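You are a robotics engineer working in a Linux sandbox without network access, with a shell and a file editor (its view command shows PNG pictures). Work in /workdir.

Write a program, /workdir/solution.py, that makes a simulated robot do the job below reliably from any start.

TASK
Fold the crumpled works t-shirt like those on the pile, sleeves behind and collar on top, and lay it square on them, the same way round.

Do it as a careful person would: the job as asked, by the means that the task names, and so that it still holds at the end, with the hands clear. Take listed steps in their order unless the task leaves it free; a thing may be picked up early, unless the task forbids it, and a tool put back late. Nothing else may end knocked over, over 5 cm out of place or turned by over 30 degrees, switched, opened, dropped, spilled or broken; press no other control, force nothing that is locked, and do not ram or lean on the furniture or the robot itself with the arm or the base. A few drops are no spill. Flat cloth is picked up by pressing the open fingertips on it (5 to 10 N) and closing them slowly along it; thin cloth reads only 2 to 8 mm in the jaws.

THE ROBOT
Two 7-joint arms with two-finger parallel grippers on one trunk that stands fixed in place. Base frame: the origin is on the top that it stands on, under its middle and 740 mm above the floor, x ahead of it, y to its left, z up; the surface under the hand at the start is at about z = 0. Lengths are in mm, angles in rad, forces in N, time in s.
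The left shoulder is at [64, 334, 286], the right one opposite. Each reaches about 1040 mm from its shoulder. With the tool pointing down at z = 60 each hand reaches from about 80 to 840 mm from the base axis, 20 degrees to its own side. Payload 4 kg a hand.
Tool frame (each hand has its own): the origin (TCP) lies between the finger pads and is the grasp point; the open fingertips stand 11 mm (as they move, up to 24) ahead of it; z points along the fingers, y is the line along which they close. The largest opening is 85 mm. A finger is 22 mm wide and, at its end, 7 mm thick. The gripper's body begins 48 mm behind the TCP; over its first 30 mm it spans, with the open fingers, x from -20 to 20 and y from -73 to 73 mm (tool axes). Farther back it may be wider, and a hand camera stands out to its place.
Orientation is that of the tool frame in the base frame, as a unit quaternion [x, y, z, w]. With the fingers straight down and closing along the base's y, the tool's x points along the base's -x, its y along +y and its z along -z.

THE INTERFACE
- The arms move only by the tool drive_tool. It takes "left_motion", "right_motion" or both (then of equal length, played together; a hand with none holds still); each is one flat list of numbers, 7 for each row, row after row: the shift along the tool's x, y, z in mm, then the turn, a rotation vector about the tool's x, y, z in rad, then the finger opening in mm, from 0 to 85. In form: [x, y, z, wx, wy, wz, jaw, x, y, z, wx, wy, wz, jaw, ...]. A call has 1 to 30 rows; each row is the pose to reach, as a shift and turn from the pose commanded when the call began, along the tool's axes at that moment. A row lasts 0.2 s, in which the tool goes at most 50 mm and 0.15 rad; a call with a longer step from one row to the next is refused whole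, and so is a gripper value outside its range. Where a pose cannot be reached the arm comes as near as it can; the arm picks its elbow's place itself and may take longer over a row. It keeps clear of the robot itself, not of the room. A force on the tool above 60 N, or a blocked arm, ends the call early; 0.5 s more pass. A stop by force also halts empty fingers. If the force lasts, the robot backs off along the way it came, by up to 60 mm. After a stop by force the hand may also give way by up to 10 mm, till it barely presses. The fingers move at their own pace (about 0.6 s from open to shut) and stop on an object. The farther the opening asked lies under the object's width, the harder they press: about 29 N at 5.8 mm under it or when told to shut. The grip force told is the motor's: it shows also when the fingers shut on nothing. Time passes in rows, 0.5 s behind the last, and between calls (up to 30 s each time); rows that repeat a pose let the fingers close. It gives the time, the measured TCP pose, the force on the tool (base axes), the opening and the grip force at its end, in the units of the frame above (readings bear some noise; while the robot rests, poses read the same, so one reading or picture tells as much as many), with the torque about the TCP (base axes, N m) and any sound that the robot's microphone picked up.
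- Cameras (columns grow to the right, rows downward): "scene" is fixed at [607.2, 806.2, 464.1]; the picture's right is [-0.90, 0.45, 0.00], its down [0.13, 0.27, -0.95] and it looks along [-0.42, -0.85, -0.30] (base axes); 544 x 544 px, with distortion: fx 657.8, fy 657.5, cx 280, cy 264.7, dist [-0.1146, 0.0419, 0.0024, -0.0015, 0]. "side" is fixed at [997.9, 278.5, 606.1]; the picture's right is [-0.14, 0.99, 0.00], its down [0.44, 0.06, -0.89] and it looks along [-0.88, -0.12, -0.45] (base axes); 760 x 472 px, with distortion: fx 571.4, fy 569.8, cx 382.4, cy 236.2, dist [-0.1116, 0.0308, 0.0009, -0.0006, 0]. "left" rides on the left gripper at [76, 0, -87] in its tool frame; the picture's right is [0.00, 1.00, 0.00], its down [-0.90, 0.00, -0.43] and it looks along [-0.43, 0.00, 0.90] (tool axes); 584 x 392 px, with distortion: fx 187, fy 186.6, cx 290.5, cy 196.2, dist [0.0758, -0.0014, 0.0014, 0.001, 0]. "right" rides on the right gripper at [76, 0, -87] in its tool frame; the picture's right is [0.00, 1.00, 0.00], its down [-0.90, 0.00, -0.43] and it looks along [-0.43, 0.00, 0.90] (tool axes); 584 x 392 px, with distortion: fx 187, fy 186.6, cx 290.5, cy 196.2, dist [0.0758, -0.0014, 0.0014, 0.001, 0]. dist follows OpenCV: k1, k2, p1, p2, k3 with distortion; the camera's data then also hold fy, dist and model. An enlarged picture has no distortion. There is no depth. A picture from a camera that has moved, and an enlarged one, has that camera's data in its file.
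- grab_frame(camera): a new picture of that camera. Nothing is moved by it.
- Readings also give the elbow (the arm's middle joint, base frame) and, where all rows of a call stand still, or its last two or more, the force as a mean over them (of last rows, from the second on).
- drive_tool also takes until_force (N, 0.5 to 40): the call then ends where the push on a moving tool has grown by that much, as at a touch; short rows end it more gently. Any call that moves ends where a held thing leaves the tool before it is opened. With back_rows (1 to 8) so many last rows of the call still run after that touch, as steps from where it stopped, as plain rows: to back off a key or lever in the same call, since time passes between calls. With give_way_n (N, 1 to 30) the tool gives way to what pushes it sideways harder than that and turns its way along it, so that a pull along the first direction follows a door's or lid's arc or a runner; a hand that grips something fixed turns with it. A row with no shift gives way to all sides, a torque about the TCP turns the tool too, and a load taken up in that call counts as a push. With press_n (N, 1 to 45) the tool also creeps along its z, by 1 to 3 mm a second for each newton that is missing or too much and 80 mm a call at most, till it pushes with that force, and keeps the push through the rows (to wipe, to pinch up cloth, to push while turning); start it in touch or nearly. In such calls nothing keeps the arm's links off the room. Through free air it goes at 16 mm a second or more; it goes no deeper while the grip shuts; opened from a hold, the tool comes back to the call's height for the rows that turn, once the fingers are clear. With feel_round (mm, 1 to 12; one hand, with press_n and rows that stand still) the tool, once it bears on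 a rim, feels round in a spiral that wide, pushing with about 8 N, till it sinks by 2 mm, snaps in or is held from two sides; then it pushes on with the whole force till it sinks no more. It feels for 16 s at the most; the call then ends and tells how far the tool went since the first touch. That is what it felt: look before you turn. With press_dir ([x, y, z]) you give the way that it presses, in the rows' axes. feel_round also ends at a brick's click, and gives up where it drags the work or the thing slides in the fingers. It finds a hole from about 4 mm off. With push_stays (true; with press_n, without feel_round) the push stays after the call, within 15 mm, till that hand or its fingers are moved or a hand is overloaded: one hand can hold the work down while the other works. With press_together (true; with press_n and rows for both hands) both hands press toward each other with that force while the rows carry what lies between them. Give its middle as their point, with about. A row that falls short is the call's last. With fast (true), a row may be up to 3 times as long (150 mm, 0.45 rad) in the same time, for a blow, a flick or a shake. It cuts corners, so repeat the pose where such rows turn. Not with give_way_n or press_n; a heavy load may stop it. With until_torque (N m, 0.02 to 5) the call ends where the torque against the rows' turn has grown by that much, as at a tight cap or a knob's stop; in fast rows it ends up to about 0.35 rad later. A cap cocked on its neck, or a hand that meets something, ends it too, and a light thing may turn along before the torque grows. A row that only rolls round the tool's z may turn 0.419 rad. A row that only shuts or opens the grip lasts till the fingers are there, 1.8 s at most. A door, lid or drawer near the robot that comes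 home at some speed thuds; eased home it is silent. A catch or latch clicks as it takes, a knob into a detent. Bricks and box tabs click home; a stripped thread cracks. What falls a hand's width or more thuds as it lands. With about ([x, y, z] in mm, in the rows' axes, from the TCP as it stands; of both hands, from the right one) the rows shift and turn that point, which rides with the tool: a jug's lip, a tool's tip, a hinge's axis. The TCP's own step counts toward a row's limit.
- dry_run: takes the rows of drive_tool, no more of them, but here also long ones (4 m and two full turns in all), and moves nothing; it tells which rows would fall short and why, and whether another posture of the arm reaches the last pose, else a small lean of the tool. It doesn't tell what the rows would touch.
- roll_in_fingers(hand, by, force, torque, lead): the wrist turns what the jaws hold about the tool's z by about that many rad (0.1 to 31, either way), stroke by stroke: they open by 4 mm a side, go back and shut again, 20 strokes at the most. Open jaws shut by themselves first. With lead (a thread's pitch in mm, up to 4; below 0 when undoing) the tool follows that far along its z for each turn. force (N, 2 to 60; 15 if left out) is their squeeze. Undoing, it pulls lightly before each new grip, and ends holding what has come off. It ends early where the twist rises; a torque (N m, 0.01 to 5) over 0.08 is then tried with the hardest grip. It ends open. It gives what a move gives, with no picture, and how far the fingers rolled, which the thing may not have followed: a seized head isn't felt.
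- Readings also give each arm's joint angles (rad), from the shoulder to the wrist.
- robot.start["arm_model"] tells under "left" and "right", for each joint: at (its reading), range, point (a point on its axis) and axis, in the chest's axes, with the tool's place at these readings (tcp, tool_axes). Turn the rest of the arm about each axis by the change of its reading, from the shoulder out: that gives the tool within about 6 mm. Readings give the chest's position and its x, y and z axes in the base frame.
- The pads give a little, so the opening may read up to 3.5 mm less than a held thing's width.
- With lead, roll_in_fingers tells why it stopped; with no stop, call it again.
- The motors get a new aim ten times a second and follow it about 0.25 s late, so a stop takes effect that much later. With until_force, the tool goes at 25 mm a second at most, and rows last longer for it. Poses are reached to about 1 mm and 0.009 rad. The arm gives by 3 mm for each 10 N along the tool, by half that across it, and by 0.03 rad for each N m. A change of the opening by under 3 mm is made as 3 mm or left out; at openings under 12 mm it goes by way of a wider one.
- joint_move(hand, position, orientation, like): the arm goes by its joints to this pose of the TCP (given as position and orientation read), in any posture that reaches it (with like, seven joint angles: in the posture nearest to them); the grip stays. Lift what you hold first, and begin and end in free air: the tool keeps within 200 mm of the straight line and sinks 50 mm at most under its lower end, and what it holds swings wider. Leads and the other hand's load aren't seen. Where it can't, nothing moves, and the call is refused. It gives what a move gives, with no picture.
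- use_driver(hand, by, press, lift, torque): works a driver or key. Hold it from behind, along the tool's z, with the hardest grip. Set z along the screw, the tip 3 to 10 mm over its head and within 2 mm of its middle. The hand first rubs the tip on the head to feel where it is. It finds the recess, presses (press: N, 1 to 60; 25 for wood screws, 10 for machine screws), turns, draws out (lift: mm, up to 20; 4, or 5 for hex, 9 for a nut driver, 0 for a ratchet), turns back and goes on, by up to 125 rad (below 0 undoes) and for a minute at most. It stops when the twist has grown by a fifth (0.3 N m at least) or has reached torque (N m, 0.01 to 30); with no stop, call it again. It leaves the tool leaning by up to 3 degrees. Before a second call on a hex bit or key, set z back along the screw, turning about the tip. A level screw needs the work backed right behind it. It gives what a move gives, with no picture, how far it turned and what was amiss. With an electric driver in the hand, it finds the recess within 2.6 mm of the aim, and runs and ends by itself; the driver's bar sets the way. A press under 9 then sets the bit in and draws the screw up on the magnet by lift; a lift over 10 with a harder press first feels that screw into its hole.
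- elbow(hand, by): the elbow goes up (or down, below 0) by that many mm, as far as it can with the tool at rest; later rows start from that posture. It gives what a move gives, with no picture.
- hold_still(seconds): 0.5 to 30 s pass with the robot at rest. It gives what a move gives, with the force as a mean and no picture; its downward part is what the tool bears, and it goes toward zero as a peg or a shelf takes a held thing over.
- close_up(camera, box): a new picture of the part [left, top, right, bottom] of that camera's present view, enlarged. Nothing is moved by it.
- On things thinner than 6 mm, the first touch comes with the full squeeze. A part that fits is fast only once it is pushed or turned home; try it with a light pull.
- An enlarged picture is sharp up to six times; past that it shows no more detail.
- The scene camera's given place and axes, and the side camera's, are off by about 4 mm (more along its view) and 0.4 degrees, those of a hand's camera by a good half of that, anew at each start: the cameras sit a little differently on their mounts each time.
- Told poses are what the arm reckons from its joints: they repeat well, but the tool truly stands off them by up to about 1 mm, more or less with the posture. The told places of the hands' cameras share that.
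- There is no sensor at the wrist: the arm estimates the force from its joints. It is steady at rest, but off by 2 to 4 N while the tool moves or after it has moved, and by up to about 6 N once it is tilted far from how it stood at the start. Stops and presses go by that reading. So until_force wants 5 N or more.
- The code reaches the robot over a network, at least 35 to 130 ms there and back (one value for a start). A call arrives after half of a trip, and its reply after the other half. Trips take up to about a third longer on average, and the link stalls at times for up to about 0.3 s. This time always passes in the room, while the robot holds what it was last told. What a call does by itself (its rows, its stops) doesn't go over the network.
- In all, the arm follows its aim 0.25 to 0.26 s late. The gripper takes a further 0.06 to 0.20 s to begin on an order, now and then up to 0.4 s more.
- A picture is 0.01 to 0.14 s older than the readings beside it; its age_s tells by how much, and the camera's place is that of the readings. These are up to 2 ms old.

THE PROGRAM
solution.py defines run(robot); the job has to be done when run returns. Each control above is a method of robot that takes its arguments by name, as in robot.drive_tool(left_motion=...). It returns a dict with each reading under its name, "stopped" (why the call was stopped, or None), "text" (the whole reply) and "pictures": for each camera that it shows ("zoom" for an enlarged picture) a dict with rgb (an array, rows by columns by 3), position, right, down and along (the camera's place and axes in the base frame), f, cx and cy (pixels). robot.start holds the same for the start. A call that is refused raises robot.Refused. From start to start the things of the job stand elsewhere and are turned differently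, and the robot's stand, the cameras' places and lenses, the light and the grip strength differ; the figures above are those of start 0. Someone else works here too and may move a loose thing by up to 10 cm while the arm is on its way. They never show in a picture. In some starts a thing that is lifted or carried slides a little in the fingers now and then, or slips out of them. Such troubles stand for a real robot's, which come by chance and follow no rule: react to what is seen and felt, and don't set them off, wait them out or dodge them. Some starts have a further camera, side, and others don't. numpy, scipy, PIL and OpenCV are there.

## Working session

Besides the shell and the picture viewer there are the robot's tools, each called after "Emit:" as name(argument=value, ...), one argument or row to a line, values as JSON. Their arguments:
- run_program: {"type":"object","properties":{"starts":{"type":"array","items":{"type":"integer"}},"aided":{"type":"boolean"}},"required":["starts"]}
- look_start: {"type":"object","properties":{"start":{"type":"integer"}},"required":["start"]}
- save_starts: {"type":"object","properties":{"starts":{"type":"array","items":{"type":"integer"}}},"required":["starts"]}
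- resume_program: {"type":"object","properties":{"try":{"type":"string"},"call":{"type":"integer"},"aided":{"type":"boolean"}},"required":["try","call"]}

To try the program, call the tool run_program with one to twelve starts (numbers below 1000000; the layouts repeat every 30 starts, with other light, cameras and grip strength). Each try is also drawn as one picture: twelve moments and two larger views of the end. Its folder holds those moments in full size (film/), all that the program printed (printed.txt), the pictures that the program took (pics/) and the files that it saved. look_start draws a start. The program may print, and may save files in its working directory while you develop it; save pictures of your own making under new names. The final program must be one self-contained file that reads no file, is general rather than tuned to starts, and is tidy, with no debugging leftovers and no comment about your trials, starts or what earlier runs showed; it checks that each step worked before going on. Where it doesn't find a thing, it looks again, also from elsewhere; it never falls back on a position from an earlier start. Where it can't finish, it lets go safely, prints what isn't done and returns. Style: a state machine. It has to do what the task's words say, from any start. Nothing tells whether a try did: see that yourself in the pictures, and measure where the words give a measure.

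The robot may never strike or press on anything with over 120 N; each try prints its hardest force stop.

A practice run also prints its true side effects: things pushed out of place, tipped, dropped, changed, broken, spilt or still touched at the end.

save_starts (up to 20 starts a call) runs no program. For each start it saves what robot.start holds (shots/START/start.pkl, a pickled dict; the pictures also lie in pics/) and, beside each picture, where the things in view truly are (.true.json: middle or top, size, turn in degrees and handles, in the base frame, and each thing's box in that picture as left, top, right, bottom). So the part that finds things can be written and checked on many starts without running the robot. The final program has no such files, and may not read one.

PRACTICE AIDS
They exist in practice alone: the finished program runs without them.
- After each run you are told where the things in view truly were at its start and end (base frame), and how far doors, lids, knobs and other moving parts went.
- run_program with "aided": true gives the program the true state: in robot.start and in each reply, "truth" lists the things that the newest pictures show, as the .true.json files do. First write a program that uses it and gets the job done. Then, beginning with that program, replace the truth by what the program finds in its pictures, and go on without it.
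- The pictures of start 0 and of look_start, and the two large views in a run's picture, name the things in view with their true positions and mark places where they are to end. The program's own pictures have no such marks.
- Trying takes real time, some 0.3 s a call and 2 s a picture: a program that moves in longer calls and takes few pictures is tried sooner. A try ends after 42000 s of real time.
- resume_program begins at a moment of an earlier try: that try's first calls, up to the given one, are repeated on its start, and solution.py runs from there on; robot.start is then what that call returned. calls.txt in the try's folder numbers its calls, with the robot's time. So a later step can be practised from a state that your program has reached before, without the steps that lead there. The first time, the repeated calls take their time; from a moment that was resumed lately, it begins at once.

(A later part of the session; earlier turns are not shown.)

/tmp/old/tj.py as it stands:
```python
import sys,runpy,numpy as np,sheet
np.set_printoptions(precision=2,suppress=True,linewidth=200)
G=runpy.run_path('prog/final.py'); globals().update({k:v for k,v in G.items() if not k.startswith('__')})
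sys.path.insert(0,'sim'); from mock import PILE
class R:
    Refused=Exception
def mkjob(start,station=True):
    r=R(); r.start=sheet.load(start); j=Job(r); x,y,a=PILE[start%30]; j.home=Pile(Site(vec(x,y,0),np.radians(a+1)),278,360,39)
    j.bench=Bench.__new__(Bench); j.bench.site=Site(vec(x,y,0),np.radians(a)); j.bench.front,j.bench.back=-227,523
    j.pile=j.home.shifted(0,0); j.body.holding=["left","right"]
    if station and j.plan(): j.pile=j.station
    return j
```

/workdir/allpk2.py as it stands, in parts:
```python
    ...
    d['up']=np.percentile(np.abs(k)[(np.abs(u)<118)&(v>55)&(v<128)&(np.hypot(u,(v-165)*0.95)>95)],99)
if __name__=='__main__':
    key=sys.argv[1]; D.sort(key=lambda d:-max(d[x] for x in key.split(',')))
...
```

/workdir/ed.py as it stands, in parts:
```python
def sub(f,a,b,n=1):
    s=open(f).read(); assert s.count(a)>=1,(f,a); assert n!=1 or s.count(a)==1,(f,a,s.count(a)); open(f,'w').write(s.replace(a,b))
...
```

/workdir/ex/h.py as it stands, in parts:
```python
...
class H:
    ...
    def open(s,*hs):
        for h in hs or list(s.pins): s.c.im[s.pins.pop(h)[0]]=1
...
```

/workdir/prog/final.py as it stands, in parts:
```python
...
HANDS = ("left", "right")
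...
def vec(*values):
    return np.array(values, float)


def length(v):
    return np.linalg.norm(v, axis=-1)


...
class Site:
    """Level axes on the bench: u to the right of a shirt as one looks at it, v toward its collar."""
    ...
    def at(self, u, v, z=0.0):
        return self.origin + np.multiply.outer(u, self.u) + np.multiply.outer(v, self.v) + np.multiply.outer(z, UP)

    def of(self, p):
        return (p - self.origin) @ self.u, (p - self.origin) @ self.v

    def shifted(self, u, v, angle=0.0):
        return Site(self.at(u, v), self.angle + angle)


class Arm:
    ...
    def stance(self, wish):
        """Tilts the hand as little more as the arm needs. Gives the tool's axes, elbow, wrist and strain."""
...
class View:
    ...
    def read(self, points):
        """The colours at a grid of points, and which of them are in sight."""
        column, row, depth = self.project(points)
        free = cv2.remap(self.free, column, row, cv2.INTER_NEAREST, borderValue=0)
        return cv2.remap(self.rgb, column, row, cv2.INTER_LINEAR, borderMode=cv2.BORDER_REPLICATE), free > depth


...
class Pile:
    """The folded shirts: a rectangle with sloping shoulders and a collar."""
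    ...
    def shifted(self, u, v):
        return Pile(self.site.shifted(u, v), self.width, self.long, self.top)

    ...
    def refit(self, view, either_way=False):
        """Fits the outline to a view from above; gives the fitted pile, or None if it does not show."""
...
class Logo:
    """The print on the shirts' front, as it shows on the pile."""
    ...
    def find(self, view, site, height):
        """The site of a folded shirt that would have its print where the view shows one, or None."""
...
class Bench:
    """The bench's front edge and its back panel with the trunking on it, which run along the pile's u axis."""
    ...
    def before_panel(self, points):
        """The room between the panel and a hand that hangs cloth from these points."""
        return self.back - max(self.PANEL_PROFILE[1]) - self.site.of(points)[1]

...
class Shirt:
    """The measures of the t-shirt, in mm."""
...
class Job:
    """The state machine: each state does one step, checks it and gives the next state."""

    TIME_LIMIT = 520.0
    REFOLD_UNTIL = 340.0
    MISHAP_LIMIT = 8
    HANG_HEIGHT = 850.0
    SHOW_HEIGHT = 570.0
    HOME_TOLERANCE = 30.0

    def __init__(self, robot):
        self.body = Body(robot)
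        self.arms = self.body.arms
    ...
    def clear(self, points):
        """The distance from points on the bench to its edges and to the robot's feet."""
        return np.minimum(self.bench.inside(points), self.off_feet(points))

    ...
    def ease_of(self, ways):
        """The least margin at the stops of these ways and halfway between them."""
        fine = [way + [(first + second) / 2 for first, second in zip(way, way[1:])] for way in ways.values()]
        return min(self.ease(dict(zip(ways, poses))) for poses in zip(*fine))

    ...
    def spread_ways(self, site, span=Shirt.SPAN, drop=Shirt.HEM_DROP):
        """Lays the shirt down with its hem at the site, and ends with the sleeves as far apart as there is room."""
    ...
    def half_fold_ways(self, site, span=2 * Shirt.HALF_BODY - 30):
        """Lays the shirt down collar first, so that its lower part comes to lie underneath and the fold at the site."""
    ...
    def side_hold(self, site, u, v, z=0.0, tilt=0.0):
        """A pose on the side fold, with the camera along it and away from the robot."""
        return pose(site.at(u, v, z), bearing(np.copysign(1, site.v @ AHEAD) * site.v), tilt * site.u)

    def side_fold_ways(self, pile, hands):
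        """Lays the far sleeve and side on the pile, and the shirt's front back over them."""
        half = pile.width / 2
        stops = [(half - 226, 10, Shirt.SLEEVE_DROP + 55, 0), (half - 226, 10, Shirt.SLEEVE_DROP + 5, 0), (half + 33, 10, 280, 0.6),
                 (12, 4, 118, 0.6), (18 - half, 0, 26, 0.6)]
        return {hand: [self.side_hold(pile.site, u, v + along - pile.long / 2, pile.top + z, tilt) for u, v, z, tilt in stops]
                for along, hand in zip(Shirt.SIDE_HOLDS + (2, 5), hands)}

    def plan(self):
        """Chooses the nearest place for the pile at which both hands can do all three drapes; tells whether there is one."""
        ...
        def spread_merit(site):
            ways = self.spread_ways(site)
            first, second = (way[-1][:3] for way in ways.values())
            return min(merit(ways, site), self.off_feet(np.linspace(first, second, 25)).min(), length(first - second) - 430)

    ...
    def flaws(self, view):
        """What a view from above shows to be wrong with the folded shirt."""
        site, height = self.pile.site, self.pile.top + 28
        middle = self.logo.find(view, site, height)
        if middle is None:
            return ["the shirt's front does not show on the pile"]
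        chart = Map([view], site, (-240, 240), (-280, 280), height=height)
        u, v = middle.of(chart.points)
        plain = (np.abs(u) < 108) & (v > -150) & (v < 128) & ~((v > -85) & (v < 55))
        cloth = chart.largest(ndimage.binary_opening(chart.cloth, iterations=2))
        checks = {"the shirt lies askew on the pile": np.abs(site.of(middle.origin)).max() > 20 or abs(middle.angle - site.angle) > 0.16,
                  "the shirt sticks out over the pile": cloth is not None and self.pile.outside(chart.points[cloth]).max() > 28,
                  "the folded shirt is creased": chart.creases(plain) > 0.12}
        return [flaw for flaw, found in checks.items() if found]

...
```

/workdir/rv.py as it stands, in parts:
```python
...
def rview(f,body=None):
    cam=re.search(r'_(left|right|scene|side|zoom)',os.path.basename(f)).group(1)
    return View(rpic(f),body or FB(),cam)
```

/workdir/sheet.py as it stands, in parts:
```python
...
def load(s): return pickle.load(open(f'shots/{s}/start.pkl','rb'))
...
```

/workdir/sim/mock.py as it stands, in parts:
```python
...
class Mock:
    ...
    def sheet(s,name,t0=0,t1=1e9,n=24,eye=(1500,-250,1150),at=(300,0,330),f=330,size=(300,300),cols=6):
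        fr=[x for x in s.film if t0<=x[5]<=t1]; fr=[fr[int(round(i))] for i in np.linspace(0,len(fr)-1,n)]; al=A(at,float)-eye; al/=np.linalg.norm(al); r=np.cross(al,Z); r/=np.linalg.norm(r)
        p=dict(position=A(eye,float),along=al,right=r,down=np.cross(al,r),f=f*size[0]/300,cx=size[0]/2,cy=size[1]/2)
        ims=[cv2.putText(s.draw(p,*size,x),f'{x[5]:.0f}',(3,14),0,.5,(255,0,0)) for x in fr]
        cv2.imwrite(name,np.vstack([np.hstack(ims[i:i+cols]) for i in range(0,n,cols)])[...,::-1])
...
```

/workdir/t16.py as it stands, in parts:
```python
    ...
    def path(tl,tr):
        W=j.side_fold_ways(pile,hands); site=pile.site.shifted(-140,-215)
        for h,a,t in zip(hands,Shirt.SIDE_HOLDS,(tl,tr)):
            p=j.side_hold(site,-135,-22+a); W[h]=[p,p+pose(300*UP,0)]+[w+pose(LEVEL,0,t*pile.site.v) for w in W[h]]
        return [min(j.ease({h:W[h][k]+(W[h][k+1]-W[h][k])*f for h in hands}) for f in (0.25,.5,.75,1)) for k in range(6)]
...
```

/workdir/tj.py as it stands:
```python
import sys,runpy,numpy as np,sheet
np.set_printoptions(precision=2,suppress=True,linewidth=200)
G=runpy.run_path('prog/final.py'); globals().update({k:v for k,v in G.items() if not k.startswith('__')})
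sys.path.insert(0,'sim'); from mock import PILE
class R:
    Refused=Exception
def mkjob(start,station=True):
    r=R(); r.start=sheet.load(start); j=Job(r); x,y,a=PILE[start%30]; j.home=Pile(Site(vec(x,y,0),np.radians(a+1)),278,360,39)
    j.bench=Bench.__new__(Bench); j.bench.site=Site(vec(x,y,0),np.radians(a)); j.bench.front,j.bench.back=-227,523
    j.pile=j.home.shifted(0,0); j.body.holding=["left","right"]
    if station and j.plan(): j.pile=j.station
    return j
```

```bash
cd /workdir && cat > t26.py <<'E'
from tj import *
import sys
for L in (10,14):
    j=mkjob(L,station=False); j.home.width,j.home.long=288,369; home=j.home
    def merit(ways, site): return min(j.ease_of(ways), j.clear(site.at(np.linspace(-1, 1, 5) * Shirt.HALF_BODY, 0)).min(), 25)
    for v in ((250,) if L==10 else (210,250)):
      for u in range(-450,-99,50):
        pile=home.shifted(u,v); j.pile=home
        sd={h[0][0]:round(min(j.ease_of(j.side_fold_ways(pile.shifted(s,0),h)) for s in (-20,20))) for h in (HANDS,HANDS[::-1])}
        hands=HANDS if sd['l']>sd['r'] else HANDS[::-1]
        def lift(site):
            ways = j.side_fold_ways(pile, hands)
            return {hand: [*(j.side_hold(site, -pile.width / 2 - u, along - 22, z) for u, z in ((20, 0), (0, 0), (0, 300))), ways[hand][0]] for along, hand in zip(Shirt.SIDE_HOLDS, hands)}
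        sp=[round(merit(j.spread_ways(pile.site.shifted(0,a)),pile.site.shifted(0,a))) for a in (-171,-215,-260)]
        hv=[(aside,round(merit(j.half_fold_ways(s),s)),round(j.ease_of(lift(s)))) for aside in (-140,-220,-300) for s in [pile.site.shifted(aside,-215)]]
        ways=j.side_fold_ways(pile,hands); tilt={h[0]:[round(float(np.arccos(-j.arms[h].stance(w)[0][2,2])),2) for w in ways[h]] for h in ways}
        print(L,u,v,pile.site.origin[:2].round(),'sides',sd,'panel',round(3*(j.bench.before_panel(pile.site.at(0,pile.long/2))-22)),'spread',sp,'halve',hv,tilt)
E
python3 t26.py; grep -n "== fold_sides" -A32 runs/018_start130/log.txt | cut -c1-230 | tail -34
```

```text
10 -450 250 [ 369. -122.] sides {'l': 13, 'r': 36} panel 55 spread [-513, -705, -832] halve [(-140, 25, 28), (-220, 25, -15), (-300, -3, -51)] {'r': [0.38, 0.23, 0.6, 0.6, 0.6], 'l': [0.47, 0.33, 0.6, 0.6, 0.6]}
10 -400 250 [ 370. -172.] sides {'l': -6, 'r': 56} panel 53 spread [-266, -408, -506] halve [(-140, 25, 46), (-220, 25, 15), (-300, 25, -33)] {'r': [0.4, 0.25, 0.6, 0.6, 0.6], 'l': [0.54, 0.41, 0.6, 0.6, 0.6]}
10 -350 250 [ 371. -222.] sides {'l': -16, 'r': -118} panel 50 spread [-39, -102, -172] halve [(-140, 25, 28), (-220, 25, 38), (-300, 25, -37)] {'l': [0.42, 0.3, 0.6, 0.6, 0.6], 'r': [0.38, 0.25, 0.6, 0.6, 0.6]}
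10 -300 250 [ 372. -272.] sides {'l': -16, 'r': -326} panel 47 spread [-39, 5, 24] halve [(-140, 25, 11), (-220, 25, 38), (-300, 25, 11)] {'l': [0.51, 0.37, 0.6, 0.6, 0.6], 'r': [0.38, 0.24, 0.6, 0.6, 0.6]}
10 -250 250 [ 373. -322.] sides {'l': -6, 'r': -493} panel 45 spread [-40, 4, 3] halve [(-140, -12, 14), (-220, 25, 19), (-300, 25, 45)] {'l': [0.6, 0.47, 0.68, 0.6, 0.6], 'r': [0.37, 0.24, 0.6, 0.6, 0.6]}
10 -200 250 [ 373. -372.] sides {'l': -2, 'r': -566} panel 42 spread [-41, 3, 21] halve [(-140, -10, 25), (-220, 10, 11), (-300, 25, 31)] {'l': [0.69, 0.57, 0.83, 0.6, 0.6], 'r': [0.37, 0.24, 0.6, 0.6, 0.6]}
10 -150 250 [ 374. -422.] sides {'l': -6, 'r': -568} panel 40 spread [-42, 2, 5] halve [(-140, 25, 25), (-220, -20, 22), (-300, 25, 13)] {'l': [0.78, 0.67, 0.99, 0.6, 0.6], 'r': [0.37, 0.24, 0.6, 0.6, 0.6]}
10 -100 250 [ 375. -472.] sides {'l': -16, 'r': -536} panel 37 spread [-43, 1, 13] halve [(-140, 25, 10), (-220, 5, 25), (-300, -6, 12)] {'l': [0.88, 0.77, 1.2, 0.6, 0.6], 'r': [0.37, 0.24, 0.6, 0.6, 0.6]}
14 -450 210 [ 379. -172.] sides {'l': -9, 'r': 69} panel 175 spread [-220, -379, -477] halve [(-140, 25, 44), (-220, 25, 13), (-300, 25, -27)] {'r': [0.39, 0.25, 0.6, 0.6, 0.6], 'l': [0.56, 0.42, 0.6, 0.6, 0.6]}
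14 -400 210 [ 380. -222.] sides {'l': -19, 'r': -68} panel 173 spread [2, -82, -160] halve [(-140, 25, 36), (-220, 25, 38), (-300, 25, -34)] {'l': [0.43, 0.3, 0.6, 0.6, 0.6], 'r': [0.38, 0.25, 0.6, 0.6, 0.6]}
14 -350 210 [ 381. -272.] sides {'l': -15, 'r': -288} panel 170 spread [1, 25, 25] halve [(-140, 25, 20), (-220, 25, 46), (-300, 25, 13)] {'l': [0.52, 0.37, 0.6, 0.6, 0.6], 'r': [0.38, 0.25, 0.6, 0.6, 0.6]}
14 -300 210 [ 382. -322.] sides {'l': -8, 'r': -435} panel 167 spread [1, 25, 12] halve [(-140, -5, 23), (-220, 25, 27), (-300, 25, 42)] {'l': [0.6, 0.48, 0.69, 0.6, 0.6], 'r': [0.37, 0.24, 0.6, 0.6, 0.6]}
14 -250 210 [ 383. -372.] sides {'l': 0, 'r': -504} panel 165 spread [0, 25, 25] halve [(-140, -2, 25), (-220, 15, 20), (-300, 25, 36)] {'l': [0.69, 0.58, 0.84, 0.6, 0.6], 'r': [0.37, 0.24, 0.6, 0.6, 0.6]}
14 -200 210 [ 383. -422.] sides {'l': -6, 'r': -506} panel 162 spread [-1, 25, 13] halve [(-140, 25, 25), (-220, -11, 23), (-300, 25, 21)] {'l': [0.79, 0.68, 1.0, 0.6, 0.6], 'r': [0.37, 0.24, 0.6, 0.6, 0.6]}
14 -150 210 [ 384. -472.] sides {'l': -16, 'r': -477} panel 160 spread [-2, 25, 21] halve [(-140, 25, 7), (-220, 11, 25), (-300, 0, 20)] {'l': [0.89, 0.78, 1.21, 0.6, 0.6], 'r': [0.37, 0.24, 0.6, 0.6, 0.6]}
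14 -100 210 [ 385. -522.] sides {'l': -193, 'r': -769} panel 157 spread [-3, 25, 17] halve [(-140, 25, -14), (-220, 25, 13), (-300, -7, 13)] {'l': [0.99, 0.89, 1.6, 0.6, 0.6], 'r': [0.38, 0.24, 0.6, 0.6, 0.6]}
14 -450 250 [ 419. -172.] sides {'l': -18, 'r': 57} panel 55 spread [-40, -228, -398] halve [(-140, 25, 34), (-220, 25, 5), (-300, 25, -24)] {'r': [0.38, 0.24, 0.6, 0.6, 0.6], 'l': [0.61, 0.48, 0.64, 0.6, 0.6]}
14 -400 250 [ 420. -222.] sides {'l': -22, 'r': 56} panel 53 spread [-38, 6, -95] halve [(-140, 25, 48), (-220, 25, 24), (-300, 25, -7)] {'r': [0.4, 0.25, 0.6, 0.6, 0.6], 'l': [0.67, 0.55, 0.74, 0.6, 0.6]}
14 -350 250 [ 421. -272.] sides {'l': -16, 'r': -59} panel 50 spread [-39, 5, 25] halve [(-140, 25, 34), (-220, 25, 37), (-300, 25, 24)] {'l': [0.54, 0.4, 0.6, 0.6, 0.6], 'r': [0.39, 0.27, 0.6, 0.6, 0.6]}
14 -300 250 [ 422. -322.] sides {'l': -8, 'r': -184} panel 47 spread [-39, 5, 25] halve [(-140, 25, 26), (-220, 25, 31), (-300, 25, 36)] {'l': [0.63, 0.5, 0.72, 0.6, 0.6], 'r': [0.39, 0.26, 0.6, 0.6, 0.6]}
14 -250 250 [ 423. -372.] sides {'l': 1, 'r': -245} panel 45 spread [-40, 4, 25] halve [(-140, 25, 20), (-220, 25, 25), (-300, 25, 30)] {'l': [0.72, 0.6, 0.87, 0.6, 0.6], 'r': [0.38, 0.25, 0.6, 0.6, 0.6]}
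14 -200 250 [ 423. -422.] sides {'l': -4, 'r': -246} panel 42 spread [-41, 3, 25] halve [(-140, 25, 18), (-220, 25, 20), (-300, 25, 26)] {'l': [0.81, 0.7, 1.02, 0.6, 0.6], 'r': [0.38, 0.25, 0.6, 0.6, 0.6]}
14 -150 250 [ 424. -472.] sides {'l': -12, 'r': -460} panel 40 spread [-42, 2, 25] halve [(-140, 25, -1), (-220, 25, 26), (-300, 25, 21)] {'l': [0.91, 0.8, 1.24, 0.6, 0.6], 'r': [0.39, 0.26, 0.6, 0.6, 0.6]}
14 -100 250 [ 425. -522.] sides {'l': -264, 'r': -919} panel 37 spread [-43, 1, 25] halve [(-140, 25, -20), (-220, 25, 11), (-300, 25, 14)] {'l': [1.01, 0.91, 1.6, 0.63, 0.6], 'r': [0.39, 0.26, 0.6, 0.6, 0.6]}
187:== fold_sides t=238.2 span=615.2 drop=480.0 at=-60.0 holding=[] pile=Pile([ 377.28 -369.53],273.4,280x360,38)
188-   #118 drive 16  t=242.8 real=9929 | l [426, 465, 329] w85.1 F[0, 1, 0] q[-0.0, 0.2, 0.4, 1.5, -0.1, 1.5, 0.4] | r [271, -66, 440] w85.1 F[0, -1, 1] q[0.3, 0.1, -0.7, 1.3, 0.1, 1.8, -0.9]
189-   #119 joint 0 {'hand': 'right'} t=246.1 real=9937 | r [271, -67, 439] w85.1 F[0, 1, 2] q[0.7, 0.1, -0.2, 1.3, 0.0, 1.8, -0.8]
190-   #120 pic right [[429.0, 81.0, 7.0], [436.0, -335.0, 61.0], [386.0, -376.0, 42.0], [322.0, 172.0, 20.0]] [439.0, -74.0, 7.0] 0.48 66.0 [386.0, -366.0, 29.0] -87.0
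191-  find(View, Site([ 306.64 -113.32],273.4), surface) -> Site([280.17 -94.36],276.9)
192-  TRUTH {'s': {'name': 'works t-shirt', 'centre': [280.0, -108.0, 18.0], 'corners': [[306.0, 198.0, 13.0], [116.0, 117.0, 24.0], [168.0, -359.0, 12.0], [438.0, -341.0, 50.0]], 'top_z': 66.0, 'own_corners': [[429.0, 81.0, 7.0],
193-  find_side_fold(View, Site([ 147.03 -122.94],273.4)) -> (-160.5, -24.0)
194-   #121 drive 12  t=250.2 real=9951 | l [138, 38, 248] w85.1 F[1, 0, 1] q[0.7, 0.1, -0.6, 1.9, 0.0, 1.2, -1.4] | r [352, 51, 250] w85.1 F[0, 1, 2] q[0.8, 0.4, -0.2, 1.4, 0.1, 1.3, -0.9]
195-   #122 drive 6  t=253.0 real=10003 | l [136, 36, 10] w50.2 F[1, 0, 0] q[1.1, 0.6, -0.3, 2.3, 0.5, 0.3, -1.9] | r [353, 50, 10] w50.5 F[0, 1, 1] q[0.8, 0.8, -0.1, 1.7, 0.1, 0.7, -1.0]
196-   #123 drive 6 {'press_n': 7} t=254.8 real=10080 | l [136, 36, 1] w50.5 F[0, 0, 6] q[1.1, 0.6, -0.3, 2.3, 0.5, 0.3, -1.9] | r [353, 50, 2] w50.5 F[0, 0, 4] q[0.8, 0.8, -0.1, 1.7, 0.1, 0.6, -1.0]
197-   #124 drive 3 {'press_n': 7} t=257.6 real=10256 | l [136, 35, 5] w4.2 F[0, -1, 7] q[1.1, 0.6, -0.3, 2.3, 0.5, 0.3, -1.9] | r [353, 51, 5] w6.5 F[-2, 0, 7] q[0.8, 0.8, -0.1, 1.7, 0.1, 0.6, -1.0]
198-  pinch({left: [135.38  37.12   0.     0.06   0.    -0.     0.  ], right: [352.98  50.24   0.     0.06   0.    -0.     0.  ]}, 50) -> True
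199-   #125 drive 20  t=262.2 real=10511 | l [229, -294, 579] w3.4 F[1, 0, -1] q[1.1, 0.5, -0.6, 0.6, 0.4, 1.5, -1.5] | r [444, -278, 583] w6.5 F[-1, 0, 1] q[0.2, 0.0, 0.1, 0.9, 0.0, 1.8, -0.1]
200-   #126 pic side [[520.0, -250.0, 569.0], [492.0, -260.0, 177.0], [418.0, -280.0, 107.0], [379.0, -252.0, 399.0]] [515.0, -280.0, 476.0] 0.07 611.0 [387.0, -366.0, 29.0] -87.0
201-   #127 elbow 0 {'hand': 'left', 'by': 22.046919064734425} t=263.2 real=10555 | l [229, -295, 579] w3.4 F[1, 0, -1] q[1.1, 0.5, -0.6, 0.6, 0.4, 1.5, -1.5] elbow [152.1, 169.9, 663.9] ideal [105. 167. 671.]
202-   #128 drive 28  t=265.8 real=10658 | l [229, -344, 491] w3.4 F[1, -1, -2] q[1.1, 0.6, -0.6, 0.6, 0.4, 1.4, -1.5] | r [451, -343, 479] w6.5 F[-1, -1, 1] q[-0.1, 0.2, -0.2, 1.1, 0.2, 1.8, -0.0]
203-   #129 pic side [[528.0, -323.0, 439.0], [469.0, -371.0, 65.0], [396.0, -325.0, 40.0], [370.0, -311.0, 300.0]] [515.0, -354.0, 361.0] 0.08 508.0 [387.0, -366.0, 29.0] -87.0
204-   #130 elbow 0 {'hand': 'left', 'by': 23.41834377015209} t=267.6 real=10730 | l [229, -344, 490] w3.4 F[3, 1, -1] q[1.3, 0.6, -0.1, 0.6, 0.1, 1.4, -1.4] elbow [132.9, 117.9, 641.9] ideal [117. 114. 642.]
205-   #131 drive 23  t=272.4 real=10937 | l [233, -420, 427] w3.4 F[2, 1, 0] q[1.0, 1.0, -1.6, 0.6, 1.4, 1.5, -1.7] | r [456, -430, 407] w6.1 F[-1, -1, 1] q[-0.2, 0.2, -0.3, 1.4, 0.4, 1.6, -0.0]
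206-   #132 pic side [[534.0, -415.0, 360.0], [466.0, -342.0, 41.0], [395.0, -329.0, 40.0], [370.0, -390.0, 232.0]] [516.0, -434.0, 288.0] 0.1 443.0 [387.0, -366.0, 29.0] -87.0
207-   #133 elbow 0 {'hand': 'left', 'by': 95.42070546139257} t=274.0 real=11009 | l [233, -419, 428] w3.4 F[3, 1, -2] q[1.0, 0.9, -1.3, 0.6, 1.1, 1.4, -1.7] elbow [231.0, 54.9, 555.0] ideal [128.  70. 610.]
208-   #134 drive 20  t=278.6 real=11233 | l [215, -258, 63] w3.4 F[0, 0, 0] q[0.6, 1.0, -1.1, 1.9, 1.8, 0.6, -2.8] | r [435, -245, 64] w6.1 F[0, 0, 2] q[0.4, 0.8, -0.3, 1.8, 0.8, 1.2, -1.2]
209-   #135 pic side [[518.0, -285.0, 46.0], [463.0, -338.0, 41.0], [396.0, -329.0, 40.0], [379.0, -420.0, 60.0]] [511.0, -360.0, 46.0] 0.27 85.0 [387.0, -366.0, 29.0] -87.0
210-   #136 drive 1  t=279.9 real=11295 | l [215, -258, 64] w27.7 F[0, 0, 0] q[0.6, 1.0, -1.1, 1.9, 1.8, 0.6, -2.8] | r [435, -245, 64] w28.1 F[0, 0, 2] q[0.4, 0.8, -0.3, 1.8, 0.8, 1.2, -1.2]
211-   #137 drive 3  t=281.1 real=11346 | l [214, -229, 105] w27.7 F[2, 0, 0] q[0.5, 0.9, -1.2, 2.0, 1.7, 0.6, -2.7] | r [433, -216, 105] w28.1 F[0, -1, 1] q[0.5, 0.7, -0.4, 1.7, 0.7, 1.3, -1.1]
212-== inspect t=281.1 span=615.2 drop=480.0 at=-60.0 holding=[] pile=Pile([ 377.28 -369.53],273.4,280x360,38)
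213-   #138 drive 19  t=285.5 real=11364 | l [424, 463, 332] w85.1 F[1, 1, 0] q[-1.1, 1.0, -2.1, 1.5, 1.0, 2.1, -0.7] | r [377, -345, 440] w85.1 F[1, 0, 0] q[-0.1, 0.0, -0.0, 1.3, -0.0, 1.8, -1.5]
214-   #139 joint 0 {'hand': 'left'} t=291.6 real=11380 | l [424, 463, 332] w85.1 F[1, 0, 1] q[-0.4, 0.2, -0.0, 1.5, 0.0, 1.5, 0.3]
215-   #140 pic right [[518.0, -287.0, 41.0], [463.0, -339.0, 41.0], [396.0, -329.0, 40.0], [379.0, -420.0, 60.0]] [512.0, -361.0, 46.0] 0.27 82.0 [387.0, -366.0, 29.0] -87.0
216-  find(View, Site([ 377.28 -369.53],273.4), 66.1) -> Site([ 357.83 -377.12],274.6)
217-  creases(<7449>) -> 0.080
218-  TRUTH {'s': {'name': 'works t-shirt', 'centre': [346.0, -374.0, 53.0], 'corners': [[523.0, -235.0, 54.0], [193.0, -245.0, 63.0], [196.0, -504.0, 58.0], [499.0, -507.0, 46.0]], 'top_z': 82.0, 'own_corners': [[518.0, -287.0, 4
219-  flaws(View) -> ()
```

```bash
cd /workdir && cat ed.py | head -30; cat > t27.py <<'E'
import sys,runpy,numpy as np,sheet
np.set_printoptions(precision=1,suppress=True,linewidth=200)
sys.path.insert(0,'sim'); from mock import PILE
src=open('prog/final.py').read()
if len(sys.argv)>1: 
    assert 'length(first - second) - 430' in src; src=src.replace('length(first - second) - 430',sys.argv[1])
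G={'__name__':'x'}; exec(src,G); globals().update({k:v for k,v in G.items() if not k.startswith('__')})
class R: Refused=Exception
for L in (23,8,21,0,22,9,16,14,10):
    out=[]
    for da,du in ((0,0),(1,-3),(2,3)) if L not in (10,14,16) else ((1,0),):
        r=R(); r.start=sheet.load(L); j=Job(r); x,y,a=PILE[L]; j.home=Pile(Site(vec(x,y,0),np.radians(a+da)).shifted(du,0),289,369,39)
        j.bench=Bench.__new__(Bench); j.bench.site=j.home.site; j.bench.front,j.bench.back=-225,522
        j.pile=j.home.shifted(0,0); ok=j.plan(); j.pile=j.station
        w=j.spread_ways(j.station.site.shifted(*j.hem_at),690,480); p,q=(x[-1][:3] for x in w.values())
        sides=j.ease_of(j.side_fold_ways(j.station,j.side_hands))
        out.append('%s end %d sides %d %s %s'%(vec(*j.home.site.of(j.station.site.origin)).round(),length(p-q),sides,j.hem_at[1],j.fold_at))
    print(L,' | '.join(out),flush=True)
E
(time python3 t27.py > /tmp/p0.txt) 2>&1 | grep real & (python3 t27.py "min(length(first - second) - 430, (length(first - second) - 500) / 5)" > /tmp/p1.txt); wait; cat /tmp/p0.txt; echo; cat /tmp/p1.txt
```

```text
def sub(f,a,b,n=1):
    s=open(f).read(); assert s.count(a)>=1,(f,a); assert n!=1 or s.count(a)==1,(f,a,s.count(a)); open(f,'w').write(s.replace(a,b))
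def block(f,start,end,new):
    s=open(f).read(); i=s.index(start); j=s.index(end,i+1); open(f,'w').write(s[:i]+new+s[j:])
A,B,C,D='prog/a_motion.py','prog/b_vision.py','prog/c_job.py','prog/d_debug.py'
real	0m57.830s
23 [75.  0.] end 489 sides 71 -171 (-140, -190) | [100.   0.] end 489 sides 73 -171 (-180, -190) | [100.   0.] end 489 sides 74 -171 (-180, -190)
8 [0. 0.] end 540 sides 72 -171 (-180, -190) | [0. 0.] end 489 sides 73 -171 (-180, -190) | [0. 0.] end 540 sides 74 -171 (-180, -190)
21 [-75.  -0.] end 489 sides 71 -171 (-140, -190) | [-25.  -0.] end 540 sides 75 -171 (-180, -190) | [-75.   0.] end 489 sides 75 -171 (-140, -190)
0 [-125.    0.] end 490 sides 71 -171 (-140, -190) | [-75.  -0.] end 540 sides 74 -171 (-180, -190) | [-100.   -0.] end 540 sides 76 -171 (-140, -190)
22 [-225.    0.] end 490 sides 71 -171 (-140, -190) | [-175.   -0.] end 540 sides 75 -171 (-180, -190) | [-200.    0.] end 539 sides 77 -171 (-140, -190)
9 [0. 0.] end 690 sides 53 -171 (-140, -190) | [0. 0.] end 689 sides 47 -171 (-140, -190) | [0. 0.] end 690 sides 41 -171 (-140, -190)
16 [ 25. 170.] end 689 sides 63 -171 (-140, -190)
14 [-375.  250.] end 690 sides 48 -260 (-140, -240)
10 [-200.  250.] end 690 sides 2 -260 (-300, -215)

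23 [0. 0.] end 690 sides 72 -215 (-140, -190) | [0. 0.] end 689 sides 75 -215 (-140, -190) | [0. 0.] end 690 sides 75 -215 (-140, -190)
8 [25. -0.] end 589 sides 73 -171 (-220, -190) | [0. 0.] end 689 sides 73 -215 (-180, -190) | [0. 0.] end 690 sides 74 -215 (-180, -190)
21 [-25.   0.] end 590 sides 73 -171 (-220, -190) | [-25.  -0.] end 689 sides 75 -215 (-180, -190) | [-25.  -0.] end 590 sides 76 -171 (-180, -190)
0 [-75.  -0.] end 590 sides 73 -171 (-220, -190) | [-75.  -0.] end 689 sides 74 -215 (-180, -190) | [-75.   0.] end 590 sides 77 -171 (-180, -190)
22 [-175.   -0.] end 590 sides 73 -171 (-220, -190) | [-175.   -0.] end 690 sides 75 -215 (-180, -190) | [-175.   -0.] end 590 sides 77 -171 (-180, -190)
9 [0. 0.] end 690 sides 53 -171 (-140, -190) | [0. 0.] end 689 sides 47 -171 (-140, -190) | [0. 0.] end 690 sides 41 -171 (-140, -190)
16 [ 25. 170.] end 689 sides 63 -171 (-140, -190)
14 [-375.  250.] end 690 sides 48 -260 (-140, -240)
10 [-200.  250.] end 690 sides 2 -260 (-300, -215)
```

```bash
cd /workdir && python3 - <<'E'
from ed import *
sub(C,"""        plain = (np.abs(u) < 108) & (v > -150) & (v < 128) & ~((v > -85) & (v < 55))
""","""        printed, neck = (v > -85) & (v < 55), (np.abs(u) < 55) & (v > 100)
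        plain = (np.abs(u) < 108) & (v > -150) & (v < 128) & ~printed & ~neck
""")
sub(C,"REFOLD_UNTIL = 340.0","REFOLD_UNTIL = 400.0")
E
./build.sh; diff prog/final.py prog_020/final.py; cat > t28.py <<'E'
import pickle; from rv import *
for d in pickle.load(open('allpk.pkl','rb')):
    if d['name'] not in ('020:137151','020:442538','020:781090','020:174134','020:1013','018:85','017:74','019:837343','020:970238'): continue
    j=Job.__new__(Job); o,a,w,l=d['home']; home=Pile(Site(o,a),w,l,39); j.logo=Logo(rview(d['first']),home)
    v=rview(d['f']); p=Pile(Site(*d['site']),w,l,39); j.pile=p.refit(v) or p
    print(d['name'],os.path.basename(d['f']),j.flaws(v))
E
python3 t28.py; python3 -m pyflakes prog/final.py 2>&1 | head; cp prog/final.py solution.py; cp -r prog prog_021; python3 - <<E
import random,os
tried={int(d.split('_start')[1]) for d in os.listdir('runs') if '_start' in d}|{int(d) for d in os.listdir('shots')}
r=random.SystemRandom(); s=[]
while len(s)<10:
    n=r.randrange(1000,1000000)
    if n not in tried and n not in s: s.append(n)
print(s,[n%30 for n in s])
E
```

```text
553c553
<     REFOLD_UNTIL = 400.0
---
>     REFOLD_UNTIL = 340.0
1192,1193c1192
<         printed, neck = (v > -85) & (v < 55), (np.abs(u) < 55) & (v > 100)
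<         plain = (np.abs(u) < 108) & (v > -150) & (v < 128) & ~printed & ~neck
---
>         plain = (np.abs(u) < 108) & (v > -150) & (v < 128) & ~((v > -85) & (v < 55))
017:74 230_right.png ['the folded shirt is creased']
018:85 172_left.png ['the folded shirt is creased']
019:837343 125_left.png ['the shirt lies askew on the pile']
020:1013 117_left.png []
020:137151 118_left.png ['the shirt lies askew on the pile']
020:174134 128_left.png []
020:442538 109_left.png []
020:442538 196_left.png []
020:781090 155_right.png ['the shirt lies askew on the pile', 'the folded shirt is creased']
020:970238 111_left.png []
python3.13: No module named pyflakes
[311894, 626942, 116324, 689233, 120208, 301264, 162499, 792014, 160222, 358835] [14, 2, 14, 13, 28, 4, 19, 14, 22, 5]
```

```bash
cd /workdir && cat > t29.py <<'E'
import pickle; from rv import *
for d in pickle.load(open('allpk.pkl','rb')):
    if d['name'] not in ('020:137151','019:837343','020:970238','018:85','017:74','018:43','018:35'): continue
    o,a,w,l=d['home']; home=Pile(Site(o,a),w,l,39); logo=Logo(rview(d['first']),home)
    v=rview(d['f']); p=Pile(Site(*d['site']),w,l,39); q=p.refit(v) or p
    print(d['name'],'true pile' if d['tr'] else 'earlier view',*[(vec(*s.of(m.origin)).round(),round(m.angle-s.angle,2)) for s in (p.site,q.site) for m in [logo.find(v,s,67.)]],'refit shift',vec(*p.site.of(q.site.origin)).round())
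E
python3 t29.py; grep -A3 "== inspect" -A8 runs/018_start{35,43,47,58,88,104,134,136,166}/log.txt | grep "pile=\|find(" | sed 's/.*start//; s/== inspect.*pile=/ /' | cut -c1-110
```

```text
017:74 true pile (array([4., 2.]), np.float64(-0.06)) (array([12.,  5.]), np.float64(-0.06)) refit shift [-7. -4.]
018:35 true pile (array([ 8., -6.]), np.float64(-0.0)) (array([ 0., 16.]), np.float64(-0.02)) refit shift [  9. -22.]
018:43 true pile (array([ 6., -2.]), np.float64(-0.0)) (array([ 8., 10.]), np.float64(-0.02)) refit shift [ -2. -13.]
018:85 true pile (array([-2., -4.]), np.float64(-0.02)) (array([-4.,  2.]), np.float64(-0.04)) refit shift [ 0. -6.]
019:837343 earlier view (array([-14.,   8.]), np.float64(-0.02)) (array([-6., 22.]), np.float64(-0.02)) refit shift [ -9. -14.]
020:137151 earlier view (array([ 4., 14.]), np.float64(-0.0)) (array([ 6., 28.]), np.float64(-0.0)) refit shift [ -2. -14.]
020:970238 earlier view (array([-8.,  2.]), np.float64(-0.06)) (array([-1., 16.]), np.float64(-0.04)) refit shift [ -8. -14.]
35/log.txt: Pile([526.04 331.11],49.1,277x357,37)
35/log.txt-  find(View, Site([526.04 331.11],49.1), 65.1) -> Site([531.68 331.52],49.1)
35/log.txt-== return_pile t=219.3 span=661.4 drop=480.0 at=60.0 holding=[] pile=Pile([526.04 331.11],49.1,277x
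43/log.txt: Pile([534.04 353.39],46.2,278x356,38)
43/log.txt-  find(View, Site([534.04 353.39],46.2), 66.4) -> Site([536.75 359.11],46.2)
43/log.txt-== return_pile t=189.1 span=645.0 drop=490.0 at=75.0 holding=[] pile=Pile([534.04 353.39],46.2,278x
47/log.txt: Pile([523.28 328.55],49.6,282x362,38)
47/log.txt-  find(View, Site([523.28 328.55],49.6), 66.3) -> Site([525.23 337.28],50.8)
47/log.txt-== return_pile t=220.4 span=647.5 drop=500.0 at=85.0 holding=[] pile=Pile([523.28 328.55],49.6,282x
58/log.txt: Pile([ 416.42 -242.58],273.9,280x360,38)
58/log.txt-  find(View, Site([ 416.42 -242.58],273.9), 65.7) -> Site([ 414.84 -248.7 ],273.9)
58/log.txt-== return_pile t=262.1 span=621.1 drop=485.0 at=-85.0 holding=[] pile=Pile([ 416.42 -242.58],273.9,
88/log.txt: Pile([ 425.23 -250.94],273.1,277x356,39)
88/log.txt-  find(View, Site([ 425.23 -250.94],273.1), 66.6) -> Site([ 421.17 -249.08],271.9)
88/log.txt-== return_pile t=338.1 span=642.4 drop=470.0 at=-120.0 holding=[] pile=Pile([ 425.23 -250.94],273.1
104/log.txt: Pile([ 415.28 -246.11],273.7,279x360,38)
104/log.txt-  find(View, Site([ 415.28 -246.11],273.7), 66.4) -> Site([ 427.53 -251.57],272.6)
104/log.txt-== return_pile t=321.8 span=657.0 drop=465.0 at=-75.0 holding=[] pile=Pile([ 415.28 -246.11],273.7
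134/log.txt: Pile([ 414.06 -243.8 ],274.3,281x361,38)
134/log.txt-  find(View, Site([ 414.06 -243.8 ],274.3), 65.7) -> Site([ 401.91 -243.19],276.6)
134/log.txt-== return_pile t=266.2 span=620.2 drop=480.0 at=-100.0 holding=[] pile=Pile([ 414.06 -243.8 ],274.
```

Emit:
run_program(
  starts=[311894,626942,116324,689233,120208,301264,162499,792014,160222,358835],
  aided=false,
)

```text
start 311894: the program ran to its end; ended at 370 s after 143 calls; force stops 0; side effects: none; picture: runs/021_start311894/film.png
truly, at the start (base frame, mm): works t-shirt middle [194.0, -187.0, 45.0], its own corners (two of the hem, then the upper outer ends) [[201.0, -177.0, 55.0], [113.0, -159.0, 2.0], [181.0, -164.0, 1.0], [139.0, -300.0, 1.0]], the middle of its top edge [173.0, -219.0, 4.0], 13% lying open; folded works t-shirt middle [177.0, -626.0, 29.0], turned -89.0 degrees; folded works t-shirt middle [195.0, -633.0, 9.0], turned -91.0 degrees
truly, at the end (base frame, mm): works t-shirt middle [152.0, -621.0, 51.0], its own corners (two of the hem, then the upper outer ends) [[277.0, -570.0, 42.0], [292.0, -663.0, 41.0], [233.0, -580.0, 41.0], [204.0, -675.0, 52.0]], the middle of its top edge [335.0, -617.0, 41.0], 29% lying open; folded works t-shirt middle [171.0, -613.0, 29.0], turned -89.0 degrees; folded works t-shirt middle [185.0, -618.0, 9.0], turned -91.0 degrees
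The shirt lies folded on the pile.

start 626942: the program ran to its end; ended at 222 s after 98 calls; force stops 0; side effects: none; picture: runs/021_start626942/film.png
truly, at the start (base frame, mm): works t-shirt middle [253.0, 107.0, 45.0], its own corners (two of the hem, then the upper outer ends) [[241.0, 108.0, 55.0], [271.0, 22.0, 2.0], [240.0, 84.0, 1.0], [379.0, 118.0, 1.0]], the middle of its top edge [292.0, 105.0, 4.0], 13% lying open; folded works t-shirt middle [565.0, 391.0, 29.0], turned 46.0 degrees; folded works t-shirt middle [557.0, 408.0, 9.0], turned 44.0 degrees
truly, at the end (base frame, mm): works t-shirt middle [585.0, 381.0, 51.0], its own corners (two of the hem, then the upper outer ends) [[437.0, 428.0, 41.0], [504.0, 473.0, 40.0], [531.0, 387.0, 42.0], [581.0, 450.0, 48.0]], the middle of its top edge [448.0, 506.0, 41.0], 29% lying open; folded works t-shirt middle [568.0, 384.0, 29.0], turned 47.0 degrees; folded works t-shirt middle [557.0, 397.0, 9.0], turned 45.0 degrees
The shirt lies folded on the pile.

start 116324: the program ran to its end; ended at 302 s after 118 calls; force stops 0; side effects: none; picture: runs/021_start116324/film.png
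truly, at the start (base frame, mm): works t-shirt middle [194.0, -187.0, 45.0], its own corners (two of the hem, then the upper outer ends) [[201.0, -177.0, 55.0], [113.0, -159.0, 2.0], [181.0, -164.0, 1.0], [139.0, -300.0, 1.0]], the middle of its top edge [173.0, -219.0, 4.0], 13% lying open; folded works t-shirt middle [177.0, -626.0, 29.0], turned -89.0 degrees; folded works t-shirt middle [195.0, -633.0, 9.0], turned -91.0 degrees
truly, at the end (base frame, mm): works t-shirt middle [133.0, -640.0, 53.0], its own corners (two of the hem, then the upper outer ends) [[286.0, -568.0, 41.0], [254.0, -622.0, 42.0], [200.0, -587.0, 40.0], [195.0, -675.0, 52.0]], the middle of its top edge [303.0, -629.0, 43.0], 28% lying open; folded works t-shirt middle [164.0, -634.0, 29.0], turned -88.0 degrees; folded works t-shirt middle [177.0, -619.0, 9.0], turned -89.0 degrees
The shirt lies folded on the pile.

start 689233: the program ran to its end; ended at 201 s after 86 calls; force stops 0; side effects: none; picture: runs/021_start689233/film.png
truly, at the start (base frame, mm): works t-shirt middle [197.0, 28.0, 45.0], its own corners (two of the hem, then the upper outer ends) [[187.0, 35.0, 54.0], [167.0, -53.0, 1.0], [174.0, 15.0, 1.0], [309.0, -30.0, 1.0]], the middle of its top edge [229.0, 6.0, 4.0], 13% lying open; folded works t-shirt middle [530.0, 356.0, 29.0], turned 46.0 degrees; folded works t-shirt middle [522.0, 373.0, 9.0], turned 44.0 degrees
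truly, at the end (base frame, mm): works t-shirt middle [546.0, 345.0, 51.0], its own corners (two of the hem, then the upper outer ends) [[399.0, 397.0, 42.0], [477.0, 420.0, 40.0], [485.0, 353.0, 40.0], [536.0, 419.0, 49.0]], the middle of its top edge [411.0, 479.0, 41.0], 28% lying open; folded works t-shirt middle [529.0, 355.0, 29.0], turned 47.0 degrees
The shirt lies folded on the pile.

start 120208: the program ran to its end; ended at 97 s after 66 calls; force stops 0; side effects: none; picture: runs/021_start120208/film.png
truly, at the start (base frame, mm): works t-shirt middle [174.0, -135.0, 45.0], its own corners (two of the hem, then the upper outer ends) [[183.0, -127.0, 55.0], [99.0, -93.0, 1.0], [165.0, -110.0, 1.0], [99.0, -237.0, 1.0]], the middle of its top edge [147.0, -163.0, 4.0], 13% lying open; folded works t-shirt middle [177.0, -626.0, 29.0], turned -89.0 degrees; folded works t-shirt middle [195.0, -633.0, 9.0], turned -91.0 degrees
truly, at the end (base frame, mm): works t-shirt middle [174.0, -135.0, 45.0], its own corners (two of the hem, then the upper outer ends) [[183.0, -127.0, 55.0], [99.0, -93.0, 1.0], [165.0, -110.0, 1.0], [99.0, -237.0, 1.0]], the middle of its top edge [147.0, -163.0, 4.0], 13% lying open; folded works t-shirt middle [177.0, -626.0, 29.0], turned -89.0 degrees; folded works t-shirt middle [195.0, -633.0, 9.0], turned -91.0 degrees
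Set back: the hands did not get there (they fell short)
Set back: the hands did not get there (they fell short)
Set back: the hands did not get there (they fell short)
Set back: the hands did not get there (they fell short)
Set back: the hands did not get there (they fell short)
Set back: the hands did not get there (they fell short)
Set back: the hands did not get there (they fell short)
Set back: the hands did not get there (they fell short)
Set back: the hands did not get there (they fell short)
Set back: the hands did not get there (they fell short)
Not done: the shirt is not folded and on the pile

start 301264: the program ran to its end; ended at 542 s after 231 calls; force stops 0; side effects: none; picture: runs/021_start301264/film.png
truly, at the start (base frame, mm): works t-shirt middle [431.0, 180.0, 45.0], its own corners (two of the hem, then the upper outer ends) [[419.0, 183.0, 55.0], [428.0, 93.0, 1.0], [413.0, 160.0, 1.0], [555.0, 161.0, 1.0]], the middle of its top edge [468.0, 169.0, 4.0], 13% lying open; folded works t-shirt middle [671.0, 497.0, 29.0], turned 46.0 degrees; folded works t-shirt middle [663.0, 514.0, 9.0], turned 44.0 degrees
truly, at the end (base frame, mm): works t-shirt middle [312.0, 17.0, 23.0], its own corners (two of the hem, then the upper outer ends) [[239.0, 123.0, 69.0], [273.0, 124.0, 61.0], [330.0, -95.0, 1.0], [254.0, -15.0, 2.0]], the middle of its top edge [444.0, -106.0, -51.0], 19% lying open; folded works t-shirt middle [678.0, 492.0, 29.0], turned 45.0 degrees; folded works t-shirt middle [660.0, 501.0, 9.0], turned 44.0 degrees
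To be folded again: the folded shirt is creased
Not done: the shirt is not folded and on the pile

start 162499: the program ran to its end; ended at 243 s after 107 calls; force stops 0; side effects: none; picture: runs/021_start162499/film.png
truly, at the start (base frame, mm): works t-shirt middle [385.0, 136.0, 45.0], its own corners (two of the hem, then the upper outer ends) [[374.0, 137.0, 55.0], [401.0, 51.0, 1.0], [372.0, 113.0, 1.0], [511.0, 144.0, 1.0]], the middle of its top edge [424.0, 134.0, 4.0], 13% lying open; folded works t-shirt middle [671.0, 497.0, 29.0], turned 46.0 degrees; folded works t-shirt middle [663.0, 514.0, 9.0], turned 44.0 degrees
truly, at the end (base frame, mm): works t-shirt middle [705.0, 478.0, 51.0], its own corners (two of the hem, then the upper outer ends) [[569.0, 513.0, 45.0], [642.0, 559.0, 47.0], [637.0, 478.0, 40.0], [696.0, 553.0, 50.0]], the middle of its top edge [569.0, 616.0, 41.0], 30% lying open; folded works t-shirt middle [679.0, 490.0, 29.0], turned 45.0 degrees; folded works t-shirt middle [662.0, 501.0, 9.0], turned 44.0 degrees
The shirt lies folded on the pile.

start 792014: the program ran to its end; ended at 388 s after 153 calls; force stops 0; side effects: none; picture: runs/021_start792014/film.png
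truly, at the start (base frame, mm): works t-shirt middle [194.0, -187.0, 45.0], its own corners (two of the hem, then the upper outer ends) [[201.0, -177.0, 55.0], [113.0, -159.0, 2.0], [181.0, -164.0, 1.0], [139.0, -300.0, 1.0]], the middle of its top edge [173.0, -219.0, 4.0], 13% lying open; folded works t-shirt middle [177.0, -626.0, 29.0], turned -89.0 degrees; folded works t-shirt middle [195.0, -633.0, 9.0], turned -91.0 degrees
truly, at the end (base frame, mm): works t-shirt middle [143.0, -638.0, 55.0], its own corners (two of the hem, then the upper outer ends) [[233.0, -616.0, 51.0], [262.0, -649.0, 41.0], [190.0, -580.0, 40.0], [224.0, -647.0, 62.0]], the middle of its top edge [333.0, -638.0, 42.0], 28% lying open; folded works t-shirt middle [177.0, -630.0, 29.0], turned -88.0 degrees; folded works t-shirt middle [189.0, -616.0, 9.0], turned -90.0 degrees
The shirt lies folded on the pile.

start 160222: the program ran to its end; ended at 564 s after 253 calls; force stops 0; side effects: none; picture: runs/021_start160222/film.png
truly, at the start (base frame, mm): works t-shirt middle [399.0, 171.0, 45.0], its own corners (two of the hem, then the upper outer ends) [[388.0, 175.0, 55.0], [390.0, 85.0, 1.0], [379.0, 152.0, 1.0], [522.0, 142.0, 1.0]], the middle of its top edge [435.0, 157.0, 4.0], 13% lying open; folded works t-shirt middle [671.0, 497.0, 29.0], turned 46.0 degrees
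truly, at the end (base frame, mm): works t-shirt middle [700.0, 483.0, 52.0], its own corners (two of the hem, then the upper outer ends) [[582.0, 529.0, 44.0], [626.0, 569.0, 42.0], [624.0, 464.0, 45.0], [688.0, 569.0, 52.0]], the middle of its top edge [570.0, 612.0, 43.0], 28% lying open; folded works t-shirt middle [677.0, 492.0, 29.0], turned 46.0 degrees; folded works t-shirt middle [665.0, 505.0, 9.0], turned 44.0 degrees
Set back: the cross fold lies at the wrong place
Set back: the shirt does not lie open
Set back: the shirt does not lie open
solution.py:397: RuntimeWarning: Mean of empty slice.
  return at_height(end, 0), unit(at_height(points[length(points - end) < 55].mean(0) - end - way, 0))
  ret = um.true_divide(
Not done: the folded shirt is creased

start 358835: the program ran to its end; ended at 599 s after 258 calls; force stops 0; side effects: none; picture: runs/021_start358835/film.png
truly, at the start (base frame, mm): works t-shirt middle [353.0, 207.0, 45.0], its own corners (two of the hem, then the upper outer ends) [[342.0, 209.0, 55.0], [363.0, 121.0, 1.0], [338.0, 185.0, 1.0], [479.0, 206.0, 1.0]], the middle of its top edge [392.0, 202.0, 4.0], 13% lying open; folded works t-shirt middle [671.0, 497.0, 29.0], turned 46.0 degrees; folded works t-shirt middle [663.0, 514.0, 9.0], turned 44.0 degrees
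truly, at the end (base frame, mm): works t-shirt middle [581.0, 407.0, 27.0], its own corners (two of the hem, then the upper outer ends) [[644.0, 629.0, 49.0], [432.0, 270.0, 2.0], [331.0, 184.0, 3.0], [676.0, 631.0, 40.0]], the middle of its top edge [431.0, 547.0, 18.0], 54% lying open
To be folded again: the folded shirt is creased
Set back: the shirt does not lie front up
Set back: the pile does not show where it was
Set back: the pile does not show where it was
Not done: the shirt is not folded and on the pile; the pile is not back in its place
```

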